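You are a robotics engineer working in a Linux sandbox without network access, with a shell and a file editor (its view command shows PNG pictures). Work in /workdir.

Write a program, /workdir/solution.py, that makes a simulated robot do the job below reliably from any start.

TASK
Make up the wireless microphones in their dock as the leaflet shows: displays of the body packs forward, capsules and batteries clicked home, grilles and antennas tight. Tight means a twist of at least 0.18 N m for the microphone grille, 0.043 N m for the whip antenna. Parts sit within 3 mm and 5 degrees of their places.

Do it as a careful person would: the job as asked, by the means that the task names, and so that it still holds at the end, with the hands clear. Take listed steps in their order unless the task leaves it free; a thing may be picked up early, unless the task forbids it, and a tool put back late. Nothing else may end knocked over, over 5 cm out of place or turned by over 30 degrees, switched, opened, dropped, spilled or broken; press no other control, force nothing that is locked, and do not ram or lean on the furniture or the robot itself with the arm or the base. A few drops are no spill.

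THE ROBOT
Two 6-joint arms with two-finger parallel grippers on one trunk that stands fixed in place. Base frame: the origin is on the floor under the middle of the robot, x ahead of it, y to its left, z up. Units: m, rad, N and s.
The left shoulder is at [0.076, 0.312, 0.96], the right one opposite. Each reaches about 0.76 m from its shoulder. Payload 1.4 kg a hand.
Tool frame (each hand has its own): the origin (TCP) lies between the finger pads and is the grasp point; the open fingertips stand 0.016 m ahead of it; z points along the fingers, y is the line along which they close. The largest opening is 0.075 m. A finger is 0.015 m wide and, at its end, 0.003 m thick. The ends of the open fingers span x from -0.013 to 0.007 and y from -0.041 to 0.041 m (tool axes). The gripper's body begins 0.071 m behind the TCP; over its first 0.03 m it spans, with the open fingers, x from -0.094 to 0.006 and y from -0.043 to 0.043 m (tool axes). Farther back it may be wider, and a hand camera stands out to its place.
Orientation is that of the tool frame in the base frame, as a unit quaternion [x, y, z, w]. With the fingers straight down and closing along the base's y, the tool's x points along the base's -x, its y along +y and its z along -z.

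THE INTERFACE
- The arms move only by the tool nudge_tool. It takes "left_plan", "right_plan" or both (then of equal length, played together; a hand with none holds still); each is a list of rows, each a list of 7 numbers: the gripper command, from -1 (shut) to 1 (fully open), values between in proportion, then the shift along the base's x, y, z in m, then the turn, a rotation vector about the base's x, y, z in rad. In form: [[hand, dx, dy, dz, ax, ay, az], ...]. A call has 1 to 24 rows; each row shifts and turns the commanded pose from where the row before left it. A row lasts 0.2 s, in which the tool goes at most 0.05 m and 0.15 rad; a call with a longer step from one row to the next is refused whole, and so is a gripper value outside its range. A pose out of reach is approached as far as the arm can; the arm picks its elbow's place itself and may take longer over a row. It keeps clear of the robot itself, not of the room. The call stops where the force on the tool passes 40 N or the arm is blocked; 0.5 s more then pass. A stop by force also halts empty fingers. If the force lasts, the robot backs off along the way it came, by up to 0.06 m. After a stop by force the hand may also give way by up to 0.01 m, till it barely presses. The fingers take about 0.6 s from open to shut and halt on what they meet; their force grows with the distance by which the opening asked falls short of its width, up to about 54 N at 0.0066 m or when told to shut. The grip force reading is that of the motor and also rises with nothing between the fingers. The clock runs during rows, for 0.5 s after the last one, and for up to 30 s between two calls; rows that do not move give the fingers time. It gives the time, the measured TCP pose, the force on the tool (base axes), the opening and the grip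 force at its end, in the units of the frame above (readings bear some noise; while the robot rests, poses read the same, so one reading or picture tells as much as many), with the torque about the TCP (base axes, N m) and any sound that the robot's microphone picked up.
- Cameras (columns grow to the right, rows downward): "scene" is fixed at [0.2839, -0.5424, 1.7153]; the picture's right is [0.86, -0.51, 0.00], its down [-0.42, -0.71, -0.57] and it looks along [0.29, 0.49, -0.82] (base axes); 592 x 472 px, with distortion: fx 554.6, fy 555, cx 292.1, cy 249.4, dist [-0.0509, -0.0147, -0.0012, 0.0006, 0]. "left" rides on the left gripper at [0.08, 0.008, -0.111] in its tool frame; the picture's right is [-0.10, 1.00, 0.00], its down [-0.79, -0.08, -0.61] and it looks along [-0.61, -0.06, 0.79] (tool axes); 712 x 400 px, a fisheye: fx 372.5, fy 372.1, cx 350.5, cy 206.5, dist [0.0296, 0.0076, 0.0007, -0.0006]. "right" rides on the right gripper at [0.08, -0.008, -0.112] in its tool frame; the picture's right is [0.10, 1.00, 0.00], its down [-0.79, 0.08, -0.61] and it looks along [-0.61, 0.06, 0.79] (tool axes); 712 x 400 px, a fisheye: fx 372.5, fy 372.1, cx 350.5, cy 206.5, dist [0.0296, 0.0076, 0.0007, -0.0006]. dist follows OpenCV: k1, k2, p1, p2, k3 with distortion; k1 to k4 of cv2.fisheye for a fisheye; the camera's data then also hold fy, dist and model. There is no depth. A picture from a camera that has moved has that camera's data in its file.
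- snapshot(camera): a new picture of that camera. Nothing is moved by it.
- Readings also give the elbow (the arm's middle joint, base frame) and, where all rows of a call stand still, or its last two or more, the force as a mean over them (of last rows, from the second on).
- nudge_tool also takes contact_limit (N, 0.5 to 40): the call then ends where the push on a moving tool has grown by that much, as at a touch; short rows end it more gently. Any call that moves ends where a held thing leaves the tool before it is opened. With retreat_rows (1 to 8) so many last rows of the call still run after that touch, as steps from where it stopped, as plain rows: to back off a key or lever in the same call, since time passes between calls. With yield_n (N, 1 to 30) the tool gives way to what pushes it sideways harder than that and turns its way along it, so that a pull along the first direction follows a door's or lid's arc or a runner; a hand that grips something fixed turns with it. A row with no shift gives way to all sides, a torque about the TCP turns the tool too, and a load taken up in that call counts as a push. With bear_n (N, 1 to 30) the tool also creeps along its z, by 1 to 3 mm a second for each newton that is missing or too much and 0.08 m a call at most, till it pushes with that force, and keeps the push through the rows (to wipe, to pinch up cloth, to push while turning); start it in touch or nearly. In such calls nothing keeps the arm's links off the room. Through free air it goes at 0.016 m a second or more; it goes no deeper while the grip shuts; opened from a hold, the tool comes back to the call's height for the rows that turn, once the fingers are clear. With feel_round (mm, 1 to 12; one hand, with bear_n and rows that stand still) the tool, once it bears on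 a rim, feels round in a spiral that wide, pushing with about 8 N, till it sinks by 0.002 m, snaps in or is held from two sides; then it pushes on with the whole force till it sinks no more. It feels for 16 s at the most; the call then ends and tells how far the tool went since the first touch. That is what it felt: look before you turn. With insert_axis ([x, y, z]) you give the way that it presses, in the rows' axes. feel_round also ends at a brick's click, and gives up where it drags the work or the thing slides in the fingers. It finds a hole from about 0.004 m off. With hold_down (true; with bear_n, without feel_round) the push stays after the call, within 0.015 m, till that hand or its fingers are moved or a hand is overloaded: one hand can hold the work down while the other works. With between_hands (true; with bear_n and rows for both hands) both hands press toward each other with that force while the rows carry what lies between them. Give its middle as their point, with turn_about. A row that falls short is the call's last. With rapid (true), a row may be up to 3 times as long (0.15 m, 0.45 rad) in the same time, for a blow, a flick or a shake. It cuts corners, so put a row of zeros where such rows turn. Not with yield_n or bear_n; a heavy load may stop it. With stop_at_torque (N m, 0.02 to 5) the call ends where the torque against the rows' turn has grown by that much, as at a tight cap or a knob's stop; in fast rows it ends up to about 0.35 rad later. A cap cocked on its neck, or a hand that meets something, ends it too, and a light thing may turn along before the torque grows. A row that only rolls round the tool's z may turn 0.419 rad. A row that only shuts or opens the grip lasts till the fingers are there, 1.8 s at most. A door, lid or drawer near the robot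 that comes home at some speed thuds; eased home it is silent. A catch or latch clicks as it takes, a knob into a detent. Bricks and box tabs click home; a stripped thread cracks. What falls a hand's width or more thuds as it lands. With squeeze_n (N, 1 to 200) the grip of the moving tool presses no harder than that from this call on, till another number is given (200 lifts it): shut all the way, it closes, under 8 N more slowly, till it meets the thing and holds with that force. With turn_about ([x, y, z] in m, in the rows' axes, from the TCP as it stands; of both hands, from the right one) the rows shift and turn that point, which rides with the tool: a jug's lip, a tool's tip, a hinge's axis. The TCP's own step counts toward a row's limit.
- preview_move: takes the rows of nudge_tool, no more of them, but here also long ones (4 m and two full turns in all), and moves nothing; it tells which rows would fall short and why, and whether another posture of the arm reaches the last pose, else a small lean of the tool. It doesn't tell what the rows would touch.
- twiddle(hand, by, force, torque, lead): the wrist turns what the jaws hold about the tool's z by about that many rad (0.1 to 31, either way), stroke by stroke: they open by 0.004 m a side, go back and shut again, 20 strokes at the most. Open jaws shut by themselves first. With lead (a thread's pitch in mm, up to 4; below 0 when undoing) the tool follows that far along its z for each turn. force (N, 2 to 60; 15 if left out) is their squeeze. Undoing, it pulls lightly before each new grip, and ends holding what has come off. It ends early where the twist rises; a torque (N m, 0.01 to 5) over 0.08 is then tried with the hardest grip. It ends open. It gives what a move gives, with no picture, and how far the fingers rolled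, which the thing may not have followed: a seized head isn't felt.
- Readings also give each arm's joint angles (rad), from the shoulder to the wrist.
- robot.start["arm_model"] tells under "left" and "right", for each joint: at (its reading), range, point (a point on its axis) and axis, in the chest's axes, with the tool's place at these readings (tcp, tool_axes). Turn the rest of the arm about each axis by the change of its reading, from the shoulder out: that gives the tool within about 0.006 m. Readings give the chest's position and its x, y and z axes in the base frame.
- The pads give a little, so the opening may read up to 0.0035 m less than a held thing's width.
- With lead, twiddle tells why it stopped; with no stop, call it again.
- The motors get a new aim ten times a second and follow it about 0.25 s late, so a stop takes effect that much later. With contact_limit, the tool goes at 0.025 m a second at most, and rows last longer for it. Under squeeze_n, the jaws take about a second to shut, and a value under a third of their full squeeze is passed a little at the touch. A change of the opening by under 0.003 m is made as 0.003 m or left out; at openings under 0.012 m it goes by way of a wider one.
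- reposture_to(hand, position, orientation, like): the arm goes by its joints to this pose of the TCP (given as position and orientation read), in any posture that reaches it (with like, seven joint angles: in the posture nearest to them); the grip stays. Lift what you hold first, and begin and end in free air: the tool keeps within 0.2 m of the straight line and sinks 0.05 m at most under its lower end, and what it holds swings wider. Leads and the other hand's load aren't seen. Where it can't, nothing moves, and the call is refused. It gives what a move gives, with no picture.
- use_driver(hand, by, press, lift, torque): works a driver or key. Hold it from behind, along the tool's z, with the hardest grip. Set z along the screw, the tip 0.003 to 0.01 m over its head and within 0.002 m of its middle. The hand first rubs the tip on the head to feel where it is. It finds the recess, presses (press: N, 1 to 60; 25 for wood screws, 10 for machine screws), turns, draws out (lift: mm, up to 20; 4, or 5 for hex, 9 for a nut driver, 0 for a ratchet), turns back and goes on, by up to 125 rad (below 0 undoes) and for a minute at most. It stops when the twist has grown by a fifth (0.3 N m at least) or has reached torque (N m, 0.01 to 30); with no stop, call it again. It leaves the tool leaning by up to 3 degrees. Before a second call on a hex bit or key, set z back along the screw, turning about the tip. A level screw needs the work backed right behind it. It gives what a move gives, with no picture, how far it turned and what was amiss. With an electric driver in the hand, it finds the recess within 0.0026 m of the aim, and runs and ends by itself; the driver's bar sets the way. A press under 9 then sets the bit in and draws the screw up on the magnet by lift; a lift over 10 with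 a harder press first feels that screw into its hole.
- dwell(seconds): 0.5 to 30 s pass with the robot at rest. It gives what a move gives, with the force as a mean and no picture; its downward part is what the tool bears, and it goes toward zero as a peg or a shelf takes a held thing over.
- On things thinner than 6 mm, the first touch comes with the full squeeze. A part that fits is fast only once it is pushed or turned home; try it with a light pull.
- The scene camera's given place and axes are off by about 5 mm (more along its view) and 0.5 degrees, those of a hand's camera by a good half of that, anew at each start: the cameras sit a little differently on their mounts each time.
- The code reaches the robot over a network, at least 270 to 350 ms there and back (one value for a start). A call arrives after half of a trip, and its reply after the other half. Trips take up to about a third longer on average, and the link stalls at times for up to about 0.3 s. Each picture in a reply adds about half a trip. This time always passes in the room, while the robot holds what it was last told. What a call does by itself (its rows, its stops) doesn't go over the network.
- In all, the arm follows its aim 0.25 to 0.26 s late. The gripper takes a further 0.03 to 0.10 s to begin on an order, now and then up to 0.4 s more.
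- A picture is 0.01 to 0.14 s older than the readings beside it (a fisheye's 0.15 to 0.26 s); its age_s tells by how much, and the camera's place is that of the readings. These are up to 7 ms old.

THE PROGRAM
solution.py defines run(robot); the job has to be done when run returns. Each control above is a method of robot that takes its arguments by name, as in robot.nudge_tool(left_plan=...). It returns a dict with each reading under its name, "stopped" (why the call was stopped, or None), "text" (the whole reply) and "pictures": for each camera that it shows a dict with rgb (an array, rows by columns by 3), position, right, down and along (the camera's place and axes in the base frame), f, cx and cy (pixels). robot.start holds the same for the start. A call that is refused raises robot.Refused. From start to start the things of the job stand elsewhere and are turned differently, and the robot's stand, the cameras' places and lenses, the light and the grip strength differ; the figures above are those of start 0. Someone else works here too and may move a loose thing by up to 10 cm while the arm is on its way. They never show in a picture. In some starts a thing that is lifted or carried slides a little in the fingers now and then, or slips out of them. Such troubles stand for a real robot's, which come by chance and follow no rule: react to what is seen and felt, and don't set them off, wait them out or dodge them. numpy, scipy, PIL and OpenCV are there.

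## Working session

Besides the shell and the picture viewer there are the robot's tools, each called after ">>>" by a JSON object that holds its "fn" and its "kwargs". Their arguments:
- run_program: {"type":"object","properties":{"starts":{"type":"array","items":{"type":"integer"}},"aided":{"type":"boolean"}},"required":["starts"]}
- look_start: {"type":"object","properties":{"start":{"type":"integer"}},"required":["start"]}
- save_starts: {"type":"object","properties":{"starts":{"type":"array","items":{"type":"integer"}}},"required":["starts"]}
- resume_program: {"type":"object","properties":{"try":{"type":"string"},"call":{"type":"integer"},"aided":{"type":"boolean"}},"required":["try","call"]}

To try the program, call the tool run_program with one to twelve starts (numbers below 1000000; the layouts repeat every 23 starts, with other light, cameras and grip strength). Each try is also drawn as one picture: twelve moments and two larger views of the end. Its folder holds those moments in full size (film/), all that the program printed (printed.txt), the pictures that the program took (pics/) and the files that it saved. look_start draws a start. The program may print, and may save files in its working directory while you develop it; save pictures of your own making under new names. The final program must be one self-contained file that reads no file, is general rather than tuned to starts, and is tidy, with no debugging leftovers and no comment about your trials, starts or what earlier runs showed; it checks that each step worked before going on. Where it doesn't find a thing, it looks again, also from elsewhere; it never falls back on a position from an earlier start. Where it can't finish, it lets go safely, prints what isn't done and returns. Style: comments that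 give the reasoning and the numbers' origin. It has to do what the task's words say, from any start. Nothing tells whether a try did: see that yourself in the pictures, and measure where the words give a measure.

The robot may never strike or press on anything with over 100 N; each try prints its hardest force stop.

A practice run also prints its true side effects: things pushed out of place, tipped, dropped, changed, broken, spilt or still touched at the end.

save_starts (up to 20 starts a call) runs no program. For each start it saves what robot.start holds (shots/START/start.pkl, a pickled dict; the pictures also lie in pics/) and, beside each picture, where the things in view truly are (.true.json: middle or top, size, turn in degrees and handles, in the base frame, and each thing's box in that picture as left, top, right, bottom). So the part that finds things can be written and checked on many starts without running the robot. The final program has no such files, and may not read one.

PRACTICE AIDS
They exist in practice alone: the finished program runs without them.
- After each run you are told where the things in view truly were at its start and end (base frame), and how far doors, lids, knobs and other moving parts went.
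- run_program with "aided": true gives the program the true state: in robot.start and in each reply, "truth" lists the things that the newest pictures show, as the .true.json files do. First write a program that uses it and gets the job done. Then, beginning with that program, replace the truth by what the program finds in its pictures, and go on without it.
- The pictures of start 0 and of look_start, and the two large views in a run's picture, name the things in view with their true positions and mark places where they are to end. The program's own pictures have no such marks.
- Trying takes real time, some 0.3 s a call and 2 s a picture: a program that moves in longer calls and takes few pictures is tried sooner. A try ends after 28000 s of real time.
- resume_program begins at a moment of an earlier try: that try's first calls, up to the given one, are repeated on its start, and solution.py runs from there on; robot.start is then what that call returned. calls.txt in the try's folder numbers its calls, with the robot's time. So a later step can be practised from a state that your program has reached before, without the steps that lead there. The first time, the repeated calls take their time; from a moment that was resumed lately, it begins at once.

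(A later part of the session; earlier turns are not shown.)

```bash
cd /workdir && cat src/d_arm.py
```

```text
# ----------------------------------------------------------------------------
# An arm: where it truly is, and how to bring it to a true pose
# ----------------------------------------------------------------------------
WIDEST = 0.075
STIFFNESS = np.array([80.0, 80.0, 80.0, 10.0, 10.0, 10.0])  # N m / rad
HAND_MASS_AT = np.array([-0.04, 0.0, -0.11])
PLAY = spread_of(0.5, 0.1)  # what the arm's error model leaves unexplained
# Postures of the left arm; the right one's are their mirror images. At home it is out of the scene
# camera's sight and above the leaflet; from the overviews its camera covers its half of the table.
HOME = np.array([0.8, -0.2, 1.7, 1.3, 0.0, 0.0])
OVERVIEWS = np.array([[-0.6, 0.2, 1.6, 1.2, 0.8, 1.6], [-0.4, -0.2, 1.8, 1.2, 0.2, 1.8],
                      [-0.7, 0.0, 1.55, 1.3, 0.0, 0.0], [0.3, 0.4, 1.1, 1.3, 0.4, 1.8]])
MIRROR = {'left': np.ones(6), 'right': np.array([-1, 1, 1, 1, -1, -1])}


class Trouble(Exception):
    """A step didn't go as planned; look again and start it anew."""


def levers(side, q, at=HAND_MASS_AT):
    """The torque on each joint per newton that bears down at a point of the tool."""
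    shoulder, elbow, pitch, wrist, tool = arm_frames(side, q)
    point = tool[..., :3, :3] @ at + tool[..., :3, 3]
    joints = ((shoulder, 1, 1), (elbow, 1, 1), (pitch, 1, 1), (wrist, 0, -1), (wrist, 2, 1))
    torques = [sign * np.sum(f[..., :3, axis] * np.cross(UP, point - f[..., :3, 3]), -1) for f, axis, sign in joints]
    return np.stack([0 * torques[0]] + torques, -1)


class Lag:
    """How far each joint comes to rest from its command (rad), learnt from every free move.

    Weight that the motors don't allow for pulls it one way; friction, which grows with the load on the
    joint, holds it back either way. The first guesses come from moving each joint to and fro.
    """
    PASSING = np.array([1.0, 2.5, 2.5, 2.5, 1.5, 1.5]) * MM
    SCATTER = np.array([1.0, 2.5, 2.5, 3.0, 2.0, 2.0]) * MM  # joints stick and slip

    def __init__(self, side):
        self.side, self.estimate = side, Estimate()
        add = lambda spread, mean=0: self.estimate.add(np.array(spread) * MM, np.array(mean) * MM)
        self.fixed, self.droop = add([1, 5, 6, 4, 2, 1], [0, -5, 2, -1, 0, 0]), add([0, 15, 20, 40, 40, 40])
        self.rub = add([1, 2, 2, 2, 1.2, 1.2], [3.5, 6, 4, 4, 4, 4.5])
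        self.rub_loaded = add([0, 5, 6, 15, 15, 10], [0, 18, 6, 20, 10, 0])
        self.passing, self.weight = self.estimate.add(self.PASSING), add([0])

    def rates(self, q, lean):
        H, lever = np.zeros((6, len(self.estimate.x))), levers(self.side, q)
        H[:, self.fixed] = H[:, self.passing] = np.eye(6)
        H[:, self.droop], H[:, self.rub], H[:, self.rub_loaded] = np.diag(lever), np.diag(lean), np.diag(lean * abs(lever))
        H[:, self.weight] = (jacobian(self.side, q)[2] / STIFFNESS)[:, None]
        return H

    def at(self, q, lean):
        return self.rates(q, lean) @ self.estimate.x

    def learn(self, q, lean, lag, travelled):
        self.estimate.fade(self.passing, np.exp(-0.1 - travelled / 0.3), self.PASSING)
        self.estimate.observe(self.rates(q, lean), lag, self.SCATTER)

    def carry(self, newtons):
        self.estimate.reset(self.weight, [0.6 * newtons], newtons)


class Arm:
    """Also a frame of the estimate: the tool as it truly lies.

    The readings come from the motors. Against pictures, the true tool follows from them to about half a
    millimetre with a shifted and tilted base, an offset and some backlash in each joint, and a sag
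    that grows with the torque on it. The means and spreads below are those found so; the filter
    learns the rest from each picture.
    """

    shape = None

    def __init__(self, robot, side, estimate):
        self.robot, self.side, self.estimate = robot, side, estimate
        self.base = Frame(estimate, None, shift(BASE[side]) @ rot_y(-0.015), spread_of((10, 6, 5), (0.3, 0.4, 0.4)))
        self.offset = estimate.add(np.array([10, 10, 10, 45, 40, 35]) * MM)
        self.backlash = estimate.add(np.full(6, 0.6 * MM), np.array([-2.1, -0.4, 0, 0, -1.0, -0.8]) * MM)
        self.sag = estimate.add(np.array([0, 8, 15, 25, 30, 5]) * MM, np.array([0, 23, 0, 60, 105, 0]) * MM)
        self.tip = estimate.add(spread_of(1.0, 0.2))
        self.play = estimate.add(PLAY)
        self.lean, self.lag = np.zeros(6), Lag(side)
        self.grip, self.load, self.q, self.partner, self.heard = 1.0, None, None, None, ''
        self.take(robot.start)
        self.home, self.goal, self.command = HOME * MIRROR[side], self.q, self.q
        self.aim, self.aim_unsure = self.read, False
        self.reserve = 0.0  # room that the robot has been found to want round itself beyond the usual
        self.lens = robot.start['pictures'][side]
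        self.mount = inverse(self.read) @ camera_pose(self.lens)
        self.camera = Frame(estimate, self, self.mount, spread_of(2.5, 0.35))

    def take(self, reply):
        """Note the readings of a reply."""
        side = self.side
        angles, mirror = reply[side + '_joint angles'], 1 if side == 'left' else -1
        self.angles = np.array([-mirror * angles[0], angles[1], angles[3], angles[4],
                                mirror * (angles[5] - np.pi / 2), -mirror * angles[6]])
        self.width = reply[side + '_width']
        self.force = np.array(reply[side + '_contact_force'])
        self.torque = np.array(reply[side + '_wrist_torque'])
        self.set_read(pose(Rotation.from_quat(reply[side + '_orientation']).as_matrix(), reply[side + '_position']))

    def set_read(self, read):
        """Joint angles from both kinds of reading: the pose alone fixes a stretched elbow poorly."""
        J = jacobian(self.side, self.angles)
        weight = np.array([1 / 0.1] * 3 + [1 / 0.5] * 3) ** 2
        miss = gap(read, tool_at(self.side, self.angles))
        q = self.angles + np.linalg.solve(J.T @ (J * weight[:, None]) + np.eye(6) / 2.0 ** 2, J.T @ (weight * miss))
        if self.q is not None:
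            self.estimate.fade(self.play, np.exp(-np.linalg.norm(q - self.q) / 0.4), PLAY)
        self.read, self.q = read, q

    def bend(self, q):
        x = self.estimate.x
        return x[self.offset] + x[self.backlash] * self.lean + x[self.sag] * levers(self.side, q)

    def ends(self):
        x = self.estimate.x
        return self.base.T @ shift(-BASE[self.side]), small_move(x[self.tip] + x[self.play])

    def tool(self, q):
        """The true tool pose at these joint readings."""
        return self.frames(q)[-1]

    def joints(self, T):
        """The joint readings at which the tool truly has this pose."""
        base, tip = self.ends()
        q = joints_for(self.side, inverse(base) @ T @ inverse(tip))
        stretched = q[..., 2] < ELBOW_BEND
        q = q - self.bend(q)
        q[..., 2] -= stretched
        return q

    @property
    def T(self):
        return self.tool(self.q)

    @property
    def parked(self):
        return np.abs(self.goal - self.home).max() < 0.1

    def rates(self):
        T = self.T
        J = adjoint(np.eye(3), T[:3, 3]) @ jacobian(self.side, self.q)
        A = self.base.rates()
        A[:, self.offset], A[:, self.backlash], A[:, self.sag] = J, J * self.lean, J * levers(self.side, self.q)
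        A[:, self.tip] = A[:, self.play] = adjoint(T[:3, :3], T[:3, 3])
        return A

    def row_to(self, command):
        """Rows that bring the robot's aim to these joint angles."""
        self.command = np.clip(command, JOINT_LOW + 0.004, JOINT_HIGH - 0.004)
        target = tool_at(self.side, self.command)
        step, self.aim = gap(target, self.aim), target
        parts = int(max(np.linalg.norm(step[:3]) / 0.049, np.linalg.norm(step[3:]) / 0.149)) + 1
        return [[self.grip, *(step / parts)]] * parts

    def jacobian_at(self, point, q=None):
        """How a point that rides with the tool shifts for each joint."""
        q = self.q if q is None else q
        J = jacobian(self.side, q)
        return J[:3] + np.cross(J[3:].T, point - self.tool(q)[:3, 3]).T

    def rows(self, path, speed=1.0, push=None):
        """Rows that lead the joints along a path, each commanded ahead by its friction lag.

        `push` is (force, point) or one such for each waypoint: the joints are commanded so far beyond
        the path that their springs add up to just that force there, without a sideways share.
        """
        if joint_room(np.asarray(path)).min() < -0.02:
            raise Trouble('a pose is out of reach of the %s arm' % self.side)
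        rows, at, turned_at = [], self.q, self.q.copy()
        threshold = np.array([1.0, 2.0, 3.0, 3.0, 2.0, 3.0]) * MM
        pushes = push if isinstance(push, list) else [push] * len(path)
        for q, push in zip(path, pushes):
            step = gap(tool_at(self.side, q), tool_at(self.side, at))
            count = max(np.linalg.norm(step[:3]) / 0.04, np.linalg.norm(step[3:]) / 0.12, np.abs(q - at).max() / 0.12)
            for k in np.linspace(0, 1, int(count / speed) + 2)[1:]:
                now = at + k * (q - at)
                flip = (np.abs(now - turned_at) > threshold) & (np.sign(now - turned_at) != self.lean)
                self.lean = np.where(flip, np.sign(now - turned_at), self.lean)
                turned_at = np.where((now - turned_at) * self.lean > 0, now, turned_at)
                spring = 0 if push is None else push[0] @ self.jacobian_at(push[1], now) / STIFFNESS
                rows += self.row_to(now + self.lag.at(now, self.lean) + spring)
            at = q
        self.goal = at
        return rows

    def lose_aim(self):
        """The robot has changed its aim by itself. Take it to be what would hold the arm where it is."""
        self.goal, self.command = self.q, self.q + self.lag.at(self.q, self.lean)
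        self.aim, self.aim_unsure = tool_at(self.side, self.command), True

    def take_back(self, rows):
        """These last rows are not going to be played."""
        for row in reversed(rows):
            self.aim = moved(self.aim, -np.array(row[1:]))
        self.goal, self.command = self.q, joints_for(self.side, self.aim)

    def play_rows(self, rows, **options):
        """The robot cuts short a row that would take it too near itself, and the rows after it then go astray.
        So longer moves are previewed, and any shortfall ends a move."""
        for first in range(0, len(rows), 24):
            plan = {self.side + '_plan': rows[first:first + 24]}
            try:
                if len(rows) > 3 and 'short by' in self.robot.preview_move(**plan)['text']:
                    self.take_back(rows[first:])
                    self.reserve += 5 * MM
                    raise Trouble('the %s arm would come too near the robot itself' % self.side)
                reply = self.robot.nudge_tool(**plan, **options)
            except self.robot.Refused as refusal:
                self.take_back(rows[first:])
                raise Trouble('the %s arm refused a move: %s' % (self.side, refusal)) from refusal
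            self.take(reply)
            self.partner.take(reply)
            self.heard += reply.get('heard') or ''
            if reply['stopped'] or 'short by' in reply['text']:
                self.lose_aim()
                raise Trouble('the %s arm was stopped: %s' % (self.side, reply['stopped'] or 'it fell short'))

    def follow(self, path, speed=1.0, push=None, free=True, rest=0):
        """Go along a path of joint readings. After a move in free air, learn from where it ended."""
        start = self.q
        self.play_rows(self.rows(path, speed, push) + [[self.grip] + [0.0] * 6] * rest)
        if not free:
            return
        surprise = gap(self.aim, tool_at(self.side, self.q + self.lag.at(self.q, self.lean)))
        if self.aim_unsure:
            self.lose_aim()
            self.aim_unsure = False
        elif np.linalg.norm(surprise[:3]) > 0.018 or np.linalg.norm(surprise[3:]) > 0.07:
            # Friction explains a third of that at most: the arm has met something.
            print('   [%d] surprise' % self.robot.n, surprise * 1e3, 'q', self.q * 100, 'F', self.force)  # DEV
            self.goal, self.aim_unsure = self.q, True
            raise Trouble('the %s arm did not get where it was sent' % self.side)
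        else:
            self.lag.learn(self.q, self.lean, self.command - self.q, np.linalg.norm(self.q - start))

    def stiffness_at(self, point):
        """How many newtons it takes to raise a point of the tool by a metre."""
        return 1 / np.sum(self.jacobian_at(point)[2] ** 2 / STIFFNESS)

    def allow_for_strain(self):
        """Under a light push, the links bend by a millimetre or two more than the motors read."""
        self.estimate.loosen(self.play, spread_of(1.0, 0.3))

    def trim(self, change):
        """Move only some joints. The others' commands stay, so friction holds them just where they are."""
        lean, self.lean = self.lean, np.where(change != 0, np.sign(change), self.lean)
        slack = self.lag.at(self.q, self.lean) - self.lag.at(self.q, lean)
        half = self.row_to(self.command + slack)
        self.play_rows(half + self.row_to(self.command + change))
        self.goal = self.q

    def line(self, T, start=None):
        """Joint readings along a straight line of the tool to a true pose."""
        start = self.tool(self.goal) if start is None else start
        step = gap(T, start)
        count = int(max(np.linalg.norm(step[:3]) / 0.012, np.linalg.norm(step[3:]) / 0.06)) + 1
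        return self.joints(np.array([moved(start, step * k / count) for k in range(1, count + 1)]))

    def go(self, T, speed=0.4, within=None, point=(0, 0, 0)):
        """Go straight to a true pose; then correct till a point of the tool is `within` that of its place."""
        self.follow(self.line(T), speed)
        for _ in range(4 if within else 0):
            miss = place(T, point) - place(self.T, point)
            if max(np.hypot(*miss[:2]), abs(miss[2])) < within and np.abs(gap(T, self.T)[3:]).max() < DEG:
                break
            self.follow([self.joints(T)])

    def open_to(self, width):
        self.grip = float(np.clip(2 * width / WIDEST - 1, -1, 1))
        self.play_rows([[self.grip] + [0.0] * 6])

    def shut(self, squeeze):
        self.grip = -1.0
        self.play_rows([[self.grip] + [0.0] * 6] * 3, squeeze_n=squeeze)

    def frames(self, q, as_read=False):
        """Shoulder, elbow, pitch joint, wrist and tool as they truly lie, or as the robot itself takes them to."""
        if as_read:
            return arm_frames(self.side, q)
        base, tip = self.ends()
        *links, tool = (base @ f for f in arm_frames(self.side, q + self.bend(q)))
        return *links, tool @ tip

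    def bodies(self, T=None, width=None):
        """The hand's shapes with their poses, as it is now or for another tool pose and opening."""
        T, width = self.T if T is None else T, self.width if width is None else width
        return [(PALM, T)] + [(shape, T @ shift(0, sign * width / 2, 0)) for shape, sign in zip(FINGERS, (-1, 1))]

    def balls(self, frames=None):
        """Centres and radii of balls that enclose the camera, its strut, the gripper's motor, the wrist's and the links.

        Their sizes are fitted to the places at which previews say that the arms would meet.
        """
        shoulder, elbow, pitch, wrist, tool = frames or self.frames(self.q)
        camera = self.mount[:3, 3]
        groups = [(tool, 0.022, [camera - 0.009 * self.mount[:3, 2]]),
                  (tool, 0.012, [(x, camera[1], -0.112) for x in (0.02, 0.04, 0.06)]),
                  (tool, 0.034, [(-0.044, 0, z) for z in (-0.115, -0.15)]),
                  (wrist, 0.036, [(x, 0, 0) for x in (0, -0.036, -0.073)]),
                  (pitch, 0.036, [(0, 0, 0.037)]), (pitch, 0.052, [(0, 0, 0)]),
                  (elbow, 0.058, [(-0.035 * (1 - k), 0, k * FOREARM) for k in np.arange(6) / 6]),
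                  (shoulder, 0.068, [(0, 0, k * UPPER_ARM) for k in np.arange(4) / 4])]
        return (np.concatenate([place(frame, centres) for frame, _, centres in groups], -2),
                np.array([radius for _, radius, centres in groups for _ in centres]))
```

```bash
cd /workdir && cat src/e_world.py src/f_plan.py
```

```text
# ----------------------------------------------------------------------------
# How much room a posture leaves, and ways between postures
# ----------------------------------------------------------------------------
FAR = 0.03  # more room than this is not told apart


def nearest(points, thick, bodies):
    """For each set of a stack of points, with their thicknesses, the least distance to some (shape, pose)."""
    distance = np.full(points.shape[:2], FAR)
    for shape, at in bodies:
        middle, half = place(at, shape.centre), np.abs(at[:3, :3]) @ shape.size / 2
        near = np.abs(points[..., 2] - middle[2]) < half[2] + thick + FAR
        for axis in (0, 1):
            near &= np.abs(points[..., axis] - middle[axis]) < half[axis] + thick + FAR
        if near.any():
            apart = shape.distance(place(inverse(at), points[near])) - thick[np.nonzero(near)[1]]
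            distance[near] = np.minimum(distance[near], apart)
    return distance.min(1)


class World(Sight):
    def skin(self, arm, frames, opening, loaded=False):
        """Points of an arm at each posture of a stack, and their thicknesses. With `loaded`, of what it holds too."""
        opening = np.broadcast_to(opening, len(frames[0]))[:, None, None] / 2 * np.array([0, 1, 0])
        held = [place(inverse(arm.T) @ t.T, t.shape.skin) for t in self.things if loaded and t.rides_on(arm)]
        hand = np.concatenate([FINGER_SKINS[0] - opening, FINGER_SKINS[1] + opening,
                               np.vstack([PALM_SKIN] + held) + 0 * opening], 1)
        centres, radii = arm.balls(frames)
        # Far from the TCP the skin's points lie wider apart and the pose is less sure.
        thick = np.clip(0.06 * np.linalg.norm(hand[0], axis=1) - 0.001, 0, 0.005)
        return np.concatenate([place(frames[-1], hand), centres], 1), np.r_[thick, radii]

    def self_room(self, arm, q, opening, partner, true_skin=None):
        """The least distance between an arm and the rest of the robot; `partner` is the other's posture and opening.

        The robot also keeps clear of itself by its own readings: by 5 mm between the arms, by 25 mm from the trunk.
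        """
        rooms = []
        for as_read, known in ((False, true_skin), (True, None)):
            points, thick = known or self.skin(arm, arm.frames(q, as_read), opening)
            thick, theirs = thick + as_read * (0.005 + arm.reserve), arm.partner.frames(partner[0], as_read)
            centres, radii = arm.partner.balls(theirs)
            sparse = np.r_[:len(thick) - len(radii):4, -len(radii):0]
            apart = (cdist(centres, points[:, sparse].reshape(-1, 3)) - radii[:, None]).min(0).reshape(len(q), -1)
            rooms += [(apart - thick[sparse]).min(1), nearest(points, thick, arm.partner.bodies(theirs[-1], partner[1])),
                      nearest(points[:, :-4], thick[:-4] + as_read * 0.02, [(TRUNK, np.eye(4))])]  # the upper arm stands on it
        return np.min(rooms, 0)

    def room(self, arm, q, opening, loaded=False, instead=None, low=False, partner=None):
        """The least distance between arm and surroundings at each posture of a stack.

        `instead` maps things to the poses that they will have by then, or to None. With `low`, nearness
        to the table counts less: fingertips that brush it do no harm.
        """
        instead, partner = instead or {}, partner or (arm.partner.q, arm.partner.width)
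        points, thick = self.skin(arm, arm.frames(q), opening, loaded)
        poses = [(t.shape, instead.get(t, t.T)) for t in self.things if not t.rides_on(arm)]
        height = (points[..., 2] - TABLE_Z - thick).min(1)
        return np.min([(height - 0.7 * MM) * 3 if low else height, self.self_room(arm, q, opening, partner, (points, thick)),
                       nearest(points, thick, [body for body in poses if body[1] is not None])], 0)

    def ways_out(self, arm, q):
        """Straight moves of the tool from a posture that don't take it nearer to anything, the roomiest first."""
        T, ways = arm.tool(q), []
        here = self.room(arm, q[None], arm.width, loaded=True)[0]
        back, inward = -T[:3, 2], unit((BASE[arm.side] - T[:3, 3]) * [1, 1, 0])
        for direction in (UP, back, inward, back + UP, inward + UP, np.cross(UP, inward), np.cross(inward, UP)):
            for length in (0.05, 0.1):
                path = arm.line(shift(length * unit(direction)) @ T, T)
                if joint_room(path).min() > 0.02:
                    room = self.room(arm, path, arm.width, loaded=True)
                    if room.min() > min(here - 0.002, 0.01):
                        ways.append((room[-1] + room.min() - 0.03 * length, list(path)))
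        return [path for _, path in sorted(ways, key=lambda way: -way[0])]

    def link(self, arm, ends, margin, attempts):
        """Waypoints from one posture to another that keep a margin from everything, or None."""
        at_ends = self.room(arm, ends, arm.width, loaded=True)

        def clear(a, b):
            path = a + np.linspace(0, 1, int(np.abs(b - a).max() / 0.025) + 2)[:, None] * (b - a)
            # Near its ends a path can't be asked for more room than they have.
            away = np.abs(path[:, None] - ends).max(2)
            wanted = np.minimum(margin, (at_ends - 0.002 + 0.08 * away).min(1))
            return all(np.all(self.room(arm, path[k::4], arm.width, loaded=True) >= wanted[k::4])
                       for k in (2, 0, 1, 3) if len(path) > k)

        def raised(q, lift, scatter):
            """Shoulder back and wrist up: the hand rises and comes nearer."""
            q = q + lift * np.array([0, -1.0, 0.35, 0, 0, 0]) + scatter * self.rng.normal(size=6)
            return np.clip(q, JOINT_LOW + 0.15, JOINT_HIGH - 0.15)

        if clear(*ends):
            return [ends[1]]
        for attempt in range(attempts):
            lift, scatter = (0.12 * (attempt + 1), 0) if attempt < 6 else (self.rng.uniform(0.05, 0.9), 0.008 * attempt)
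            for vias in ([raised(ends.mean(0), lift, scatter)], [raised(q, lift, scatter) for q in ends]):
                stops = [ends[0], *vias, ends[1]]
                if all(clear(a, b) for a, b in zip(stops, stops[1:])):
                    return stops[1:]
        return None

    def route(self, arm, goal):
        """Waypoints in joint space from where the arm is to a goal, or None. Tight ends are left in a straight line."""
        start = arm.goal
        direct = self.link(arm, np.array([start, goal]), 0.025, 6)
        if direct:
            return direct
        outs, ins = ([[q] + path for path in self.ways_out(arm, q)[:2] + [[]]] for q in (start, goal))
        for margin, attempts in ((0.025, 6), (0.02, 30), (0.008, 30)):
            for out, back in product(outs, ins):
                middle = self.link(arm, np.array([out[-1], back[-1]]), margin, attempts)
                if middle:
                    return out[1:] + middle + back[-2::-1]
        return None

    def distances(self):
        """How far each cell of the table is from each thing."""
        return {t: t.shape.distance(place(inverse(t.T), CELLS + 0.008 * UP)) for t in self.things}

    def blind_spot(self):
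        """The middle of the widest patch of table that the present search has not accounted for, or None."""
        unknown = ~self.searched & (reach_to(CELLS) < 0.75) & inside(CELLS[self.bare][:, :2], CELLS[..., :2], 0.01)
        unknown &= np.min(list(self.distances().values()), 0) > 0.015
        width = cv2.distanceTransform(unknown.astype(np.uint8), cv2.DIST_L2, 5)
        spot = CELLS.reshape(-1, 3)[np.argmax(np.minimum(width, 3) - reach_to(CELLS))]
        self.searched |= np.linalg.norm(CELLS - spot, axis=-1) < 0.06
        return spot if unknown.any() else None

    def places(self, thing):
        """Poses in which a thing could be put down: the roomiest spot in each tile of the table, turned all ways."""
        shape, apart = thing.shape, self.distances()
        table = (self.bare | (apart.pop(thing) < 0.015)).astype(np.uint8)
        free = np.min([(cv2.distanceTransform(table, cv2.DIST_L2, 5) - 1) * CELL, *apart.values()], 0)
        worth = np.where((reach_to(CELLS) < 0.62) & (CELLS[..., 0] > 0.24) & (np.abs(CELLS[..., 1]) < 0.6), free, 0)
        poses = []
        for _ in range(24):
            spot = CELLS.reshape(-1, 3)[np.argmax(np.minimum(worth, shape.radius + 0.03) - 0.01 * np.abs(CELLS[..., 1]))]
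            worth[np.linalg.norm(CELLS - spot, axis=-1) < 0.1] = 0
            for rest in RESTS.get(shape, [UPRIGHT]):
                headings = np.arange(0, 1 if shape in ROUND and rest is UPRIGHT else 360, 20) * DEG
                turned = resting(shape, rest, spot, headings)
                column, row = np.rint((place(turned, shape.skin) - CELLS[0, 0]) / CELL).astype(int).T[:2]
                poses += list(turned[free[row, column].min(0) > 0.012])
        return poses

    def viewpoints(self, arm, points, cost, busy=()):
        """Postures from which the arm's camera sees all the points, the cheapest first.

        `cost` rates (azimuth of the camera from the points, its elevation, its distance); `busy` lists
        postures that the other arm is going to take meanwhile.
        """
        azimuth, elevation, distance, aside, roll = (a.ravel() for a in np.meshgrid(
            np.arange(0, 360, 15) * DEG, np.array([5, 20, 35, 50, 65, 80]) * DEG, (0.13, 0.16, 0.2, 0.25, 0.31, 0.4),
            np.array([-25, 0, 25]) * DEG, np.array([-80, -40, 0, 40, 80]) * DEG))
        # The fingers fill the picture's lower half, so the points are put 14 degrees above its middle.
        cameras = (shift(np.mean(points, 0)) @ leaning(azimuth + np.pi, np.pi / 2 - elevation) @ shift(0, 0, -distance)
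                   @ rot_z(np.pi / 2 + roll) @ rot_y(aside) @ rot_x(-14 * DEG))
        q = arm.joints(cameras @ inverse(arm.camera.local))
        total = cost(azimuth, elevation, distance) + strain(q) + 0.5 * np.abs(aside)
        order = np.argsort(total)[:min(np.isfinite(total).sum(), 600)]
        centres, radii = arm.partner.balls()
        others = arm.partner.bodies() + [(t.shape, t.T) for t in self.things]
        batches = [order[k:k + 30] for k in range(0, len(order), 30)]
        # First those from which a strip on either side of the points shows as well.
        for strip, batch in product((0.015, 0), batches):
            for theirs in (arm.partner.q, *busy):
                batch = batch[self.room(arm, q[batch], arm.width, partner=(theirs, WIDEST)) > 0.02] if len(batch) else batch
            for k in batch:
                view, across = View(arm.lens, cameras[k]), strip * unit(np.cross(UP, points[0] - cameras[k, :3, 3]))
                spots = np.vstack([points - across, points, points + across])
                pixels, away = view.project(spots), np.linalg.norm(spots - view.eye, axis=1)
                depth = render(view.eye, unit(spots - view.eye), others + arm.bodies(cameras[k] @ inverse(arm.camera.local)))[0]
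                sight = view.eye + np.linspace(0, 1, 30)[:, None, None] * (points - view.eye)
                if (view.shows(pixels, 25).all() and (depth > away - 0.035).all()
                        and (np.linalg.norm(sight[:, :, None] - centres, axis=-1) > radii).all()):
                    yield q[k]


# ----------------------------------------------------------------------------
# Choosing grasps. A part goes to its seat in one grasp if some grasp fits both
# where it lies and where it belongs; else it is put down on the way, turned or
# nearer the other arm, and taken anew.
# ----------------------------------------------------------------------------
TILTS = np.r_[-165:0:15, 0:40:10, 40:80:5, 80:130:10, 135:181:15] * DEG
APPROACH_GAP, RELEASE_GAP = 16 * MM, 8 * MM  # opening beyond the part's width
BACK_OFF = 60 * MM
NO = np.inf


class Grasps:
    """Tool poses in a part's frame, each with the width of the part there and a cost."""

    def __init__(self, rows):
        self.T, self.width, self.cost = (np.array(column) for column in zip(*rows))


def family(azimuths, width, heights, contacts, turn=UPRIGHT):
    """Grasps, in degrees and mm, whose jaws close square to the part's length while the tool tilts from it by any of TILTS.

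    A height is (how far up the part, cost); a contact is (x, z, cost), the spot on the pads that takes it.
    A `turn` of the whole family makes the jaws close on the part's ends instead.
    """
    return [(shift(0, 0, height * MM) @ turn @ leaning(azimuth * DEG, tilt) @ shift(-x * MM, 0, -z * MM), width * MM, dear + shallow)
            for azimuth in azimuths for height, dear in heights for x, z, shallow in contacts for tilt in TILTS]


def grasps_of(*families):
    return Grasps([row for arguments in families for row in family(*arguments)])


DEEP, SHALLOW, TIP, VERY_TIP = (0, 2, 0.0), (1.5, 8, 0.3), (2, 11.5, 0.7), (2.5, 13.3, 1.2)
PACK_GRASPS = grasps_of(((90, 270), 64, ((62, 0.3), (72, 0.5)), (DEEP, SHALLOW)),
                        ((0, 180), 32, ((58, 0.0), (70, 0.1)), (DEEP,)))
RING_GRASPS = grasps_of(((0,), 35, ((6.5, 0), (8, 0.3), (9.5, 0.8)), (TIP,)))
GRASPS = {
    HANDLE: grasps_of(((0,), 33, ((75, 0.1), (95, 0.0), (115, 0.3)), (DEEP, SHALLOW))),
    RED_RING: RING_GRASPS, BLUE_RING: RING_GRASPS,
    CAPSULE: grasps_of(((0,), 20, ((15, 0), (18, 0.3)), (DEEP, SHALLOW, TIP)),
                       ((0, 180), 26, ((13, 0.5),), (TIP,), rot_z(np.pi / 2) @ rot_x(np.pi / 2))),
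    GRILLE: grasps_of(((0,), 47, ((31, 0),), (DEEP, SHALLOW))),
    BLACK_PACK: PACK_GRASPS, BEIGE_PACK: PACK_GRASPS,
    ANTENNA: grasps_of(((0,), 12.8, ((22, 0), (28, 0.2)), (DEEP, SHALLOW, TIP, VERY_TIP))),
    BATTERY: grasps_of(((90, 270), 36, ((31, 0), (52, 0)), (SHALLOW, TIP, VERY_TIP)),
                       ((0, 180), 14, ((52, 0),), (SHALLOW,)),
                       ((0, 180), 61.6, ((30.8, 0.5),), (TIP, VERY_TIP), rot_x(np.pi / 2))),
}

# Shut fingers press with the front edge of their tips; these poses hover 4 mm over a part's top.
FINGER_EDGE, PRESS_HOVER = np.array([6.5, 0, 16.5]) * MM, 4 * MM
PRESSES = {shape: grasps_of((azimuths, 0, (((shape.size[2] + PRESS_HOVER) / MM, 0),), ((*FINGER_EDGE[::2] / MM, 0),)))
           for shape, azimuths in ((CAPSULE, (0,)), (BATTERY, range(0, 180, 15)))}


def alike(shape, T):
    """The poses that can't be told from T, as far as jaws that close level can use them."""
    if shape is BATTERY:
        return T @ rot_z(np.array([0, np.pi]))
    if shape not in ROUND:
        return T[None]
    if abs(T[2, 2]) > 0.9:
        return T @ rot_z(np.arange(0, 360, 10) * DEG)
    return T @ rot_z(np.arctan2(T[2, 1], T[2, 0]) + np.array([0, np.pi]))


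def strain(q):
    """The cost of a posture: joints near their ends, an elbow nearly straight, a wrist bent far sideways."""
    room = joint_room(q)
    cost = 2.5 * np.exp(-np.maximum(room, 0) / 0.12) + 0.8 * np.exp(-np.maximum(q[..., 2] - ELBOW_BEND, 0) / 0.3)
    return np.where((room > 0.05) & (q[..., 2] > ELBOW_BEND + 0.12), cost + 0.35 * q[..., 4] ** 2, NO)


def hardest_push(side, q, point):
    """The robot calls its arm blocked when a wrist joint gives way by 0.45 rad, which takes 4.5 N m."""
    return 4.2 / np.maximum(np.abs(levers(side, q, point)[..., 3:]).max(-1), 0.01)


class Station:
    """A pose of a part with the cost of each arm, equivalent pose and grasp there.

    Reach is cheap to reckon and done at once; room is looked at only when a plan wants the station.
    The hand has to be able to back off, to `lift` the part and to open by `gap`; with `swing`, to turn
    it clockwise by so many steps of 10 degrees; with `pushing`, it should be able to bear down hard.
    """

    def __init__(self, world, thing, T, lift=0.03, gap=APPROACH_GAP, grasps=None, toll=0.0, swing=0, pushing=False):
        self.world, self.thing, self.T, self.lift, self.gap, self.swing = world, thing, T, lift, gap, swing
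        self.grasps, self.poses, self.checked = grasps or GRASPS[thing.shape], alike(thing.shape, T), False
        tools = self.poses[:, None] @ self.grasps.T
        stops = np.array([tools, tools @ shift(0, 0, -BACK_OFF), shift(0, 0, lift) @ tools])
        # The jaws have to close level and come from above or from the side.
        usable = (np.abs(tools[..., 2, 1]) < 0.3) & (tools[..., 2, 2] < 0.2)
        self.q = np.zeros((2, 3) + usable.shape + (6,))
        self.cost = np.full((2,) + usable.shape, NO)
        for a, arm in enumerate(world.arms):
            q = arm.joints(stops[:, usable])
            self.q[a][:, usable] = q
            weak = np.maximum(28 - hardest_push(arm.side, q[0], FINGER_EDGE), 0) if pushing else 0
            self.cost[a][usable] = strain(q).max(0) + toll + 0.3 * weak

    def check(self):
        if self.checked:
            return self
        for a, arm in enumerate(self.world.arms):
            for stop, where in enumerate((self.T, self.T, None)):
                v, g = np.nonzero(np.isfinite(self.cost[a]))
                for part in (slice(k, k + 200) for k in range(0, len(v), 200)):
                    room = self.world.room(arm, self.q[a, stop, v[part], g[part]], self.grasps.width[g[part]] + self.gap,
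                                           instead={self.thing: where}, low=True, partner=(arm.partner.home, WIDEST))
                    self.cost[a, v[part], g[part]] += np.where(
                        room > 0.5 * MM, (3, 2, 1)[stop] * np.exp(-np.abs(room) / (3.5 * MM)), NO)
        self.cost = np.max([np.roll(self.cost, steps, 1) for steps in range(self.swing + 1)], 0)
        self.checked = True
        return self

    def best(self):
        return self.cost.min(1)

    def pose_for(self, a, g):
        return self.poses[self.cost[a, :, g].argmin()]


def plan_legs(start, goal, stops):
    """The cheapest chain of (arm index, grasp index, from, to) between two stations, or None."""
    start.check()
    goal.check()
    grasp_cost = start.grasps.cost
    while True:
        via = np.array([stop.best() for stop in stops]).reshape((len(stops),) + start.best().shape)
        # holding[n][arm, grasp]: the cost of having the part in that grasp after putting it down n times
        holding, came = [start.best() + grasp_cost], []
        for _ in range(3 if stops else 0):
            arriving = (holding[-1] + via).reshape(len(stops), -1)
            leaving = arriving.min(1)[:, None, None] + via + grasp_cost
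            came.append((leaving.argmin(0), arriving.argmin(1)))
            holding.append(leaving.min(0))
        totals = np.array(holding) + goal.best()
        if not np.isfinite(totals.min()):
            return None
        n, a, g = np.unravel_index(totals.argmin(), totals.shape)
        legs, to = [], goal
        for stop_for, grasp_for in reversed(came[:n]):
            s = stop_for[a, g]
            legs.insert(0, (a, g, stops[s], to))
            to, (a, g) = stops[s], np.unravel_index(grasp_for[s], via.shape[1:])
        legs.insert(0, (a, g, start, to))
        unchecked = [leg[3] for leg in legs if not leg[3].checked]
        if not unchecked:
            return legs
        for stop in unchecked:
            stop.check()


# Screwing. Straight down, the hands reach hardly any seat, so a hand takes the part from the side and
# swings round it, stroke by stroke.
SWING_STEP = 5 * DEG
SWING_GAP = 12 * MM
TURNING = {GRILLE: GRASPS[GRILLE], ANTENNA: grasps_of(((0,), 12.8, ((22, 0),), (DEEP, SHALLOW)))}
HOLDING = grasps_of(((0,), 33, ((75, 0), (95, 0), (115, 0)), (DEEP, SHALLOW)))


class Swings:
    """The headings from which an arm can grip an upright part, for each grasp of a set."""

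    def __init__(self, world, arm, T, grasps, instead=None):
        self.world, self.arm = world, arm
        tools = T @ rot_z(np.arange(0, 2 * np.pi - 1e-6, SWING_STEP))[:, None] @ grasps.T
        self.q = arm.joints(np.array([tools, tools @ shift(0, 0, -BACK_OFF)]))
        self.opening = grasps.width[0] + SWING_GAP
        cost = np.where((tools[..., 2, 2] < 0.2) & (tools[..., 2, 0] < 0.1), strain(self.q) + grasps.cost, NO)
        self.cost = self.cleared(cost, 2, 5 * MM, lambda q: world.room(
            arm, q, self.opening, instead=instead, partner=(arm.partner.home, WIDEST)))

    def cleared(self, cost, dear, scale, room_at):
        cost = cost.copy()
        where = np.nonzero(np.isfinite(cost))
        for part in (tuple(w[k:k + 200] for w in where) for k in range(0, len(where[0]), 200)):
            room = room_at(self.q[part])
            cost[part] += np.where(room > 2.5 * MM, dear * np.exp(-np.abs(room) / scale), NO)
        return cost

    def widest(self, partner=None):
        """The best (cost, grasp, lowest heading, highest heading, heading to come and go by).

        Wide swings need few strokes. Beside a `partner` (posture, opening), a wide berth matters more.
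        """
        at, away = self.cost if partner is None else self.cleared(
            self.cost, 6, 12 * MM, lambda q: self.world.self_room(self.arm, q, self.opening, partner))
        toll = 30 if partner is None else 10
        best, worst, entry = (NO,), at, away
        for steps in range(1, 21):
            worst, entry = np.maximum(worst, np.roll(at, -steps, 0)), np.minimum(entry, np.roll(away, -steps, 0))
            total = worst + 0.3 * entry + toll / steps
            k, g = np.unravel_index(total.argmin(), total.shape)
            if steps >= 3 and total[k, g] < best[0]:
                door = np.roll(away[:, g], -k)[:steps + 1].argmin()
                best = (total[k, g], g, *((k + np.array([0, steps, door])) * SWING_STEP))
        return best


def plan_pair(world, handle, grille, T, holders, holding=HOLDING):
    """How one arm can hold the handle at pose T while the other turns the grille: (cost, arm, grasp)."""
    best = (NO,)
    instead = {handle: T, **{t: T @ t.local for t in world.things if t.parent is handle}}
    for holder in holders:
        holds = Swings(world, holder, T, holding, instead)
        cost = holds.cost.max(0)
        if not np.isfinite(cost).any():
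            continue
        swings = Swings(world, holder.partner, T @ grille.local, TURNING[GRILLE], instead)
        for k in range(0, len(cost), 2):
            # Of the grasps from one heading, a flat and low one leaves most room above it.
            g = (cost[k] + 20 * place(holding.T, (-0.09, 0, -0.07))[:, 0, 2]).argmin()
            if np.isfinite(cost[k, g]):
                total = cost[k, g] + swings.widest((holds.q[0, k, g], holding.width[g]))[0]
                if total < best[0]:
                    best = (total, holder, rot_z(k * SWING_STEP) @ holding.T[g])
    return best
```

```bash
cd /workdir && cat src/g_skills.py
```

```text
# ----------------------------------------------------------------------------
# Seats: where each part belongs, and how it goes in
# ----------------------------------------------------------------------------
class Fit:
    """Heights are in mm above a part's final place: it first meets its seat at `entry`, is safe to let go
    below `release`, and is lowered to `landing` if it can be. `aim` is how exactly it has to be lined up,
    and `play` how far it can shift (mm) and lean (degrees) once it sits."""

    def __init__(self, entry, release, landing, squeeze, aim, play, **station):
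        self.entry, self.release, self.landing, self.aim = entry * MM, release * MM, landing * MM, aim * MM
        self.squeeze, self.play, self.station = squeeze, spread_of(*play), {'gap': RELEASE_GAP, **station}
        self.stops = np.linspace(self.landing, max(self.release - 3 * MM, self.landing), 4)


RING_FIT, PACK_FIT = Fit(20, 11, 0, 15, 0.5, (0.3, 0.3)), Fit(36, 24, 0, 50, 0.5, (0.6, 0.7))
FITS = {
    HANDLE: Fit(36, 20, 0, 40, 0.8, (0.4, 0.4)), RED_RING: RING_FIT, BLUE_RING: RING_FIT,
    CAPSULE: Fit(8, 4.5, 1.5, 35, 0.5, (0.3, 0.3), pushing=True),
    GRILLE: Fit(36, 6, 3, 30, 0.5, (0.3, 0.3)),
    BLACK_PACK: PACK_FIT, BEIGE_PACK: PACK_FIT,
    # On its short stud the antenna stands safely only once its thread has caught, so it is turned at once.
    ANTENNA: Fit(6, 3.9, 1.8, 15, 0.4, (0.15, 0.3), swing=3),
    # The antenna stands 6 mm from the battery's side, so the fingers can only start the battery in its slot.
    BATTERY: Fit(47.5, 38.5, 35.5, 30, 0.5, (0.3, 0.4), gap=5 * MM),
}


class Seat:
    def __init__(self, world, place_name, shape, below, at=(0, 0, 0)):
        self.world, self.shape, self.below, self.home = world, shape, below, shift(np.multiply(at, MM))
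        self.name, self.fit, self.done = '%s %s' % (place_name, shape.name), FITS.get(shape), False
        self.clicked, self.turned = False, 0.0

    @property
    def part(self):
        return next((thing for thing in self.world.things if thing.seat is self), None)

    @property
    def base(self):
        if self.below.part is None:
            raise Trouble('the %s is not there' % self.below.name)
        return self.below.part

    def at(self, height):
        """The pose of a part so high above its place."""
        return self.base.T @ self.home @ shift(0, 0, height)

    def miss(self, thing):
        """How far a part's foot is off the seat's axis, how high it is above its place, and how much it leans."""
        local = inverse(self.at(0)) @ thing.T
        return np.hypot(*local[:2, 3]), local[2, 3], angle_between(local[:3, 2], UP)

    def sits(self):
        aside, height, lean = self.miss(self.part)
        return np.hypot(aside, max(height, 0)) < 3 * MM and lean < 5 * DEG

    def stations(self, thing, grasps=None):
        """Where the part is best let go, and else the highest place from which it slides home by itself."""
        fit = self.fit
        for height in np.unique(fit.stops[[0, -1]]):
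            yield Station(self.world, thing, self.at(height), fit.entry - height + 0.02, grasps=grasps, **fit.station)


# ----------------------------------------------------------------------------
# Carrying things
# ----------------------------------------------------------------------------
IN_HAND = spread_of((1.2, 0.4, 1.2), (0.6, 1.5, 0.6))  # the jaws fix y; a part can slide and rock between them
SLIDE_IN_HAND = spread_of((7, 0, 7), (0, 12, 0))
WIGGLES = np.array([(0, 0), (0, -2), (0, 2), (2, 0), (-2, 0)]) * MM
FULL_SQUEEZE = 200
CLEAR_GRAIN = 1.4 * MM  # with larger pixels, a small part's pose is too unsure to plan on


class Hands:
    def __init__(self, world):
        self.world, self.seen = world, {}

    def travel(self, arm, q):
        """Go to a posture by a clear way."""
        route = self.world.route(arm, q)
        if route is None:
            raise Trouble('no clear way for the %s arm' % arm.side)
        arm.follow(route)

    def park(self, arm):
        if not arm.parked:
            self.travel(arm, arm.home)

    def go_and_view(self, arm, points, cost, busy=()):
        """Bring an arm's camera to where it sees the points. Gives whether it got there."""
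        for q in islice(self.world.viewpoints(arm, np.array(points), cost, busy), 3):
            route = self.world.route(arm, q)
            if route:
                try:
                    arm.follow(route)
                    return True
                except Trouble as trouble:
                    print(trouble)
        return False

    def look_down_at(self, point, turn=0):
        """Bring a free hand's camera over a point, from a side chosen by chance. Gives that arm, or None."""
        arms = sorted(self.world.arms, key=lambda arm: np.linalg.norm(BASE[arm.side] - point))
        side = self.world.rng.uniform(0, 2 * np.pi)
        for arm in (arm for arm in arms[::(-1) ** turn] if not arm.load):
            self.park(arm.partner)
            if self.go_and_view(arm, [point], lambda azimuth, elevation, distance: (
                    10 * np.abs(distance - 0.22) + 2 * np.abs(elevation - 55 * DEG) - 0.5 * np.cos(azimuth - side))):
                return arm
        return None

    def tour(self, till_found, scatter=0.0):
        """Look over the table from each arm's overviews, or from postures scattered round them."""
        world = self.world
        side = np.mean([thing.middle[1] for thing in world.lost] or [0])
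        for arm in world.arms[::1 if side >= 0 else -1]:
            self.park(arm.partner)
            for q in OVERVIEWS * MIRROR[arm.side] + scatter * world.rng.uniform(-1, 1, OVERVIEWS.shape):
                if till_found and not world.lost:
                    return
                clear = joint_room(q) > 0.05 and world.room(arm, q[None], arm.width, loaded=True)[0] > 0.025
                if route := clear and world.route(arm, q):
                    arm.follow(route)
                    world.look(arm)

    def take_stock(self):
        """Look with the scene camera, then with the hands' from ever other places, till nothing is missing."""
        world, first = self.world, not self.world.things
        if first:
            world.look()  # the leaflet stands higher than the hands do at first
        for arm in world.arms:
            self.park(arm)
        world.look()
        self.tour(till_found=not first)
        for thing in world.lost:
            thing.fell = True
        for _ in range(8):
            spot = world.blind_spot() if world.lost and world.things else None
            if spot is not None and (arm := self.look_down_at(spot + 0.01 * UP)):
                world.look(arm)
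        self.tour(till_found=True, scatter=0.3)

    def call_witness(self, arm, points, top, bottom):
        """A camera judges distance poorly, so the free hand's looks on from the side while the tool works between
        the poses `top` and `bottom` and backs off. Gives the arms that look."""
        busy = arm.joints(np.array([T @ shift(0, 0, -back) for T in (top, bottom) for back in (0, BACK_OFF)]))
        sight = points[0] - arm.camera.T[:3, 3]
        heading = np.arctan2(sight[1], sight[0])
        came = self.go_and_view(arm.partner, points, lambda azimuth, elevation, distance: (
            10 * distance + 3 * np.cos(azimuth - heading) ** 2 + 2 * np.abs(elevation - 20 * DEG)), busy)
        return [arm.partner, arm] if came else [arm]

    def sees(self, arm, thing):
        """Whether a new picture shows a thing. One in a hand or a seat is followed if it has slid there."""
        self.seen = self.world.look(arm)
        length, share = self.seen.get(thing, (0, 0))
        if not thing.loose and thing.parent is not arm.partner and length > 8 and share < 0.65:
            share = max(share, self.world.retrace(arm, thing, thing.slide)[1])
        return length > 8 and share > 0.45

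    def inspect(self, thing):
        """Look at a thing from close by, from up to three sides. One that none of them shows counts as lost."""
        for turn in range(3):
            arm = thing in self.world.things and self.look_down_at(thing.middle, turn)
            if arm and self.sees(arm, thing):
                return
        self.lose(thing)
        raise Trouble('the %s is gone from its place' % thing.name)

    def lose(self, thing):
        """A thing has fallen, with all that is on it."""
        for rider in [t for t in self.world.things if t is thing or t.rides_on(thing)]:
            rider.hang_on(None, RESTING)
            rider.seat, rider.fell = None, True
            self.world.forget(rider)

    def confirm(self, arm, thing):
        if not self.sees(arm, thing):
            self.inspect(thing)

    def check_load(self, arm):
        """Make sure that the thing is still in the hand, and see how it lies there now."""
        thing = arm.load
        if arm.width < arm.load_width - 5 * MM:
            self.unload(arm)
            self.lose(thing)
            raise Trouble('the %s slipped out of the %s hand' % (thing.name, arm.side))
        thing.shake(1.5)
        self.sees(arm, thing)

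    def approach(self, arm, thing, grasp, width, spare):
        """Bring the open jaws round a thing, looking again on the way in."""
        world, opening = self.world, min(width + spare, WIDEST)
        if abs(arm.width - opening) > 2 * MM:
            arm.open_to(opening)
        self.travel(arm, arm.joints(thing.T @ grasp @ shift(0, 0, -BACK_OFF)))
        for back, within in ((0.022, 2 * MM), (0, 1 * MM)):
            was = thing.T
            if (not self.sees(arm, thing) and thing.loose) or np.linalg.norm(gap(thing.T, was) / spread_of(25, 25)) > 1:
                thing.grain = np.inf
                raise Trouble('the %s is not where it was thought to be' % thing.name)
            T = thing.T @ grasp @ shift(0, 0, -back)
            path = arm.line(T)
            if joint_room(path).min() < 0.02 or world.room(arm, path, opening, low=True).min() < -1.5 * MM:
                raise Trouble('the %s lies otherwise than planned for' % thing.name)
            arm.go(T, 0.5, within)
        if np.linalg.norm((arm.T - T)[:3, 3]) > 4 * MM:
            print('   miss', gap(arm.T, T) * 1e3, arm.force, tr(world, thing))  # DEV
            raise Trouble('the fingers did not get round the %s' % thing.name)

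    def grip(self, arm, thing, width, squeeze):
        arm.shut(squeeze)
        if not -5 * MM < arm.width - width < 3 * MM:
            arm.open_to(width + RELEASE_GAP)
            raise Trouble('the jaws did not close on the %s' % thing.name)

    def pick(self, arm, thing, start, g):
        """Take a thing from its station in grasp number g, and lift it."""
        grasp, width = start.grasps.T[g], start.grasps.width[g]
        thing.origin = thing.origin @ inverse(thing.T) @ start.pose_for(self.world.arms.index(arm), g)
        self.park(arm.partner)
        self.approach(arm, thing, grasp, width, start.gap)
        self.grip(arm, thing, width, FITS[thing.shape].squeeze)
        # Closing centres the part and turns it square to the pads; the rest stays as it lay.
        miss = gap(inverse(arm.T) @ thing.T @ grasp, np.eye(4)) * [1, 0, 1, 0, 1, 0]
        seated, T = not thing.loose, arm.T
        thing.rest_on(arm, small_move(miss) @ inverse(grasp), IN_HAND, np.zeros(3))
        thing.seat, thing.slide, arm.load, arm.load_width = None, SLIDE_IN_HAND, thing, arm.width
        arm.lag.carry(0.6)
        if seated:
            arm.lag.carry(0.6 + self.creep(arm, lambda height: shift(0, 0, height) @ T, start.lift, 5))
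        arm.go(shift(0, 0, start.lift) @ T)
        self.check_load(arm)

    def creep(self, arm, tool, goal, most):
        """Slide the held thing up or down its seat to a height; `tool` gives the tool's pose for each height.

        At full reach one newton bends the arm by a centimetre and tilts the hand, which would jam the part. So the
        steps are short, and what they fall short by is made up for by a straight push, of `most` newtons at most.
        A part that sticks is eased to each side in turn. Gives the last push.
        """
        def height():
            return place(arm.T, foot)[2] - place(tool(0), foot)[2]

        foot = arm.load.local[:3, 3]
        way, force, stalls = np.sign(goal - height()), 0.0, 0
        for _ in range(25):
            was, wiggle = height(), shift(arm.load.T[:3, :2] @ WIGGLES[stalls])
            step = way * min(8 * MM, abs(goal - was) + 1.5 * MM)
            T = wiggle @ tool(was + step)
            arm.follow([arm.joints(T)], speed=0.25, free=False, push=(force * UP, place(T, foot)))
            left, stalled = way * (goal - height()), way * (height() - was) < 1.5 * MM
            print('   creep %.1f' % force, 'to go %.1f' % (left * 1e3), gap(arm.T, tool(height())) * 1e3, tr(self.world, arm.load))  # DEV
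            stalls += stalled and way * force > most / 2
            if left < 1.5 * MM or stalls == len(WIGGLES) or (stalled and (left < 4 * MM or not most)):
                break
            force = np.clip(force + 0.7 * (was + step - height()) * arm.stiffness_at(place(T, foot)), -most, most)
        return force

    def tool_for(self, arm, T):
        """The tool pose that gives the held thing the pose T."""
        return T @ inverse(arm.load.local)

    def held_grasp(self, arm):
        return Grasps([(inverse(arm.load.local), arm.load_width + MM, 0.0)])

    def carry_to(self, arm, T):
        """Bring the held thing to a pose in the air; if it has slid on the way, allow for that."""
        self.travel(arm, arm.joints(self.tool_for(arm, T)))
        self.check_load(arm)

    def unload(self, arm):
        arm.load = None
        arm.lag.carry(0)

    def back_off(self, arm):
        self.withdraw(arm, arm.T @ shift(0, 0, -BACK_OFF))

    def withdraw(self, arm, T):
        """Go straight toward a pose, as far as the arm reaches."""
        path = arm.line(T, arm.T)
        reachable = np.cumprod(joint_room(path) > 0).sum()
        arm.follow(path[:max(reachable, 1)], speed=0.5)

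    def let_go(self, arm, spare):
        self.unload(arm)
        arm.open_to(arm.width + spare + 1.5 * MM)
        self.back_off(arm)
        arm.allow_for_strain()

    def put_down(self, arm, T, drop):
        """Set the held thing on the table; where the fingers would touch first, let it go `drop` above."""
        thing = arm.load
        self.carry_to(arm, shift(0, 0, 0.03) @ T)
        arm.go(self.tool_for(arm, shift(0, 0, drop + 0.006) @ T), within=2 * MM)
        arm.follow(arm.line(self.tool_for(arm, shift(0, 0, drop - 0.002) @ T)), speed=0.2, free=False)
        thing.rest_on(None, shift(*(thing.T - T)[:2, 3], 0) @ T, RESTING)
        thing.shake(2)
        thing.fell = True
        self.let_go(arm, APPROACH_GAP / 2)
        self.confirm(arm, thing)

    def set_aside(self, arm, wanted=None):
        """Put the held thing down at the wanted pose or, if it lies in the hand unfit for that, wherever it can go."""
        world, thing = self.world, arm.load
        a, grasp = world.arms.index(arm), self.held_grasp(arm)
        tries = [([wanted], drop) for drop in (0, 2, 5) if wanted is not None]
        for poses, drop in tries + [(world.places(thing), drop) for drop in (0, 3, 8)]:
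            stops = [Station(world, thing, shift(0, 0, drop * MM) @ T, grasps=grasp) for T in poses]
            for stop in sorted(stops, key=lambda stop: stop.best()[a, 0]):
                if stop.best()[a, 0] < NO and stop.check().best()[a, 0] < NO:
                    return self.put_down(arm, shift(0, 0, -drop * MM) @ stop.pose_for(a, 0), drop * MM)
        self.lay_down(arm)
        raise Trouble('the %s lay askew in the hand' % thing.name)

    def lay_down(self, arm):
        """Bring the held thing as low over the table as it goes, let it settle as it likes, and count it as lost."""
        world, thing = self.world, arm.load
        spots = np.unique(place(np.array(world.places(thing) or [thing.T]), [thing.shape.centre])[:, 0, :2].round(2), axis=0)
        outward = np.arctan2(*(spots - BASE[arm.side][:2]).T[::-1])
        tools = (shift(*spots.T, TABLE_Z) @ leaning(outward, np.arange(-20, 61, 10)[:, None] * DEG)).reshape(-1, 4, 4)
        lowest = place(tools, np.vstack([place(thing.local, thing.shape.skin), *FINGER_SKINS]))[..., 2].min(1)
        tools = shift(0, 0, TABLE_Z + 3 * MM - lowest) @ tools
        q = arm.joints(tools)
        cost = strain(q) + 200 * place(tools @ thing.local, [thing.shape.centre])[:, 0, 2]
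        cost[world.room(arm, q, arm.width + APPROACH_GAP, low=True) < MM] = NO
        if cost.min() < NO:
            self.travel(arm, arm.joints(shift(0, 0, 0.03) @ tools[cost.argmin()]))
            arm.go(tools[cost.argmin()])
            self.lose(thing)
            self.let_go(arm, APPROACH_GAP)

    def plan(self, thing, seat):
        """Legs that bring a thing to its seat. Between close neighbours the jaws open less."""
        stops = [Station(self.world, thing, T, toll=1.2) for T in self.world.places(thing)]
        lift = 0.03 if thing.loose else FITS[thing.shape].entry + 0.01
        starts = [Station(self.world, thing, thing.T, lift, opening) for opening in (APPROACH_GAP, RELEASE_GAP)]
        return next((legs for goal in seat.stations(thing) for start in starts if (legs := plan_legs(start, goal, stops))), None)

    def spin_for(self, arm, seat):
        """The best turn about the seat's axis with which the held thing can go in, or None."""
        a = self.world.arms.index(arm)
        return next((inverse(goal.T) @ goal.pose_for(a, 0) for goal in seat.stations(arm.load, self.held_grasp(arm))
                     if goal.check().best()[a, 0] < NO), None)

    def fetch(self, things, seat):
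        """Get one of the things into a hand that can seat it. Gives that arm and the part's spin on the seat."""
        arms, stop = self.world.arms, None
        for _ in range(12):
            arm = next((arm for arm in arms if arm.load), None)
            if arm:
                if arm.load in things and stop is None and (spin := self.spin_for(arm, seat)) is not None:
                    return arm, spin
                self.set_aside(arm, stop)
                continue
            thing, legs = next(((t, legs) for t in things for legs in [self.plan(t, seat)] if legs), (things[0], None))
            if thing.grain > (CLEAR_GRAIN if legs else CLEAR_GRAIN / 2) and thing.loose:
                self.inspect(thing)
                thing.grain = 0
                continue
            if not legs:
                raise Trouble('no grasp brings a %s to its place' % seat.shape.name)
            a, g, start, end = legs[0]
            print('  legs', [(arms[l[0]].side, int(np.rint(TILTS[l[1] % len(TILTS)] / DEG)), int(l[1] // len(TILTS)), round(float(l[2].best()[l[0], l[1]]), 1), round(float(l[3].best()[l[0], l[1]]), 1)) for l in legs])  # DEV
            self.pick(arms[a], thing, start, g)
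            things, stop = [thing], end.T if len(legs) > 1 else None
        raise Trouble('the %s took too many grasps' % seat.shape.name)
```

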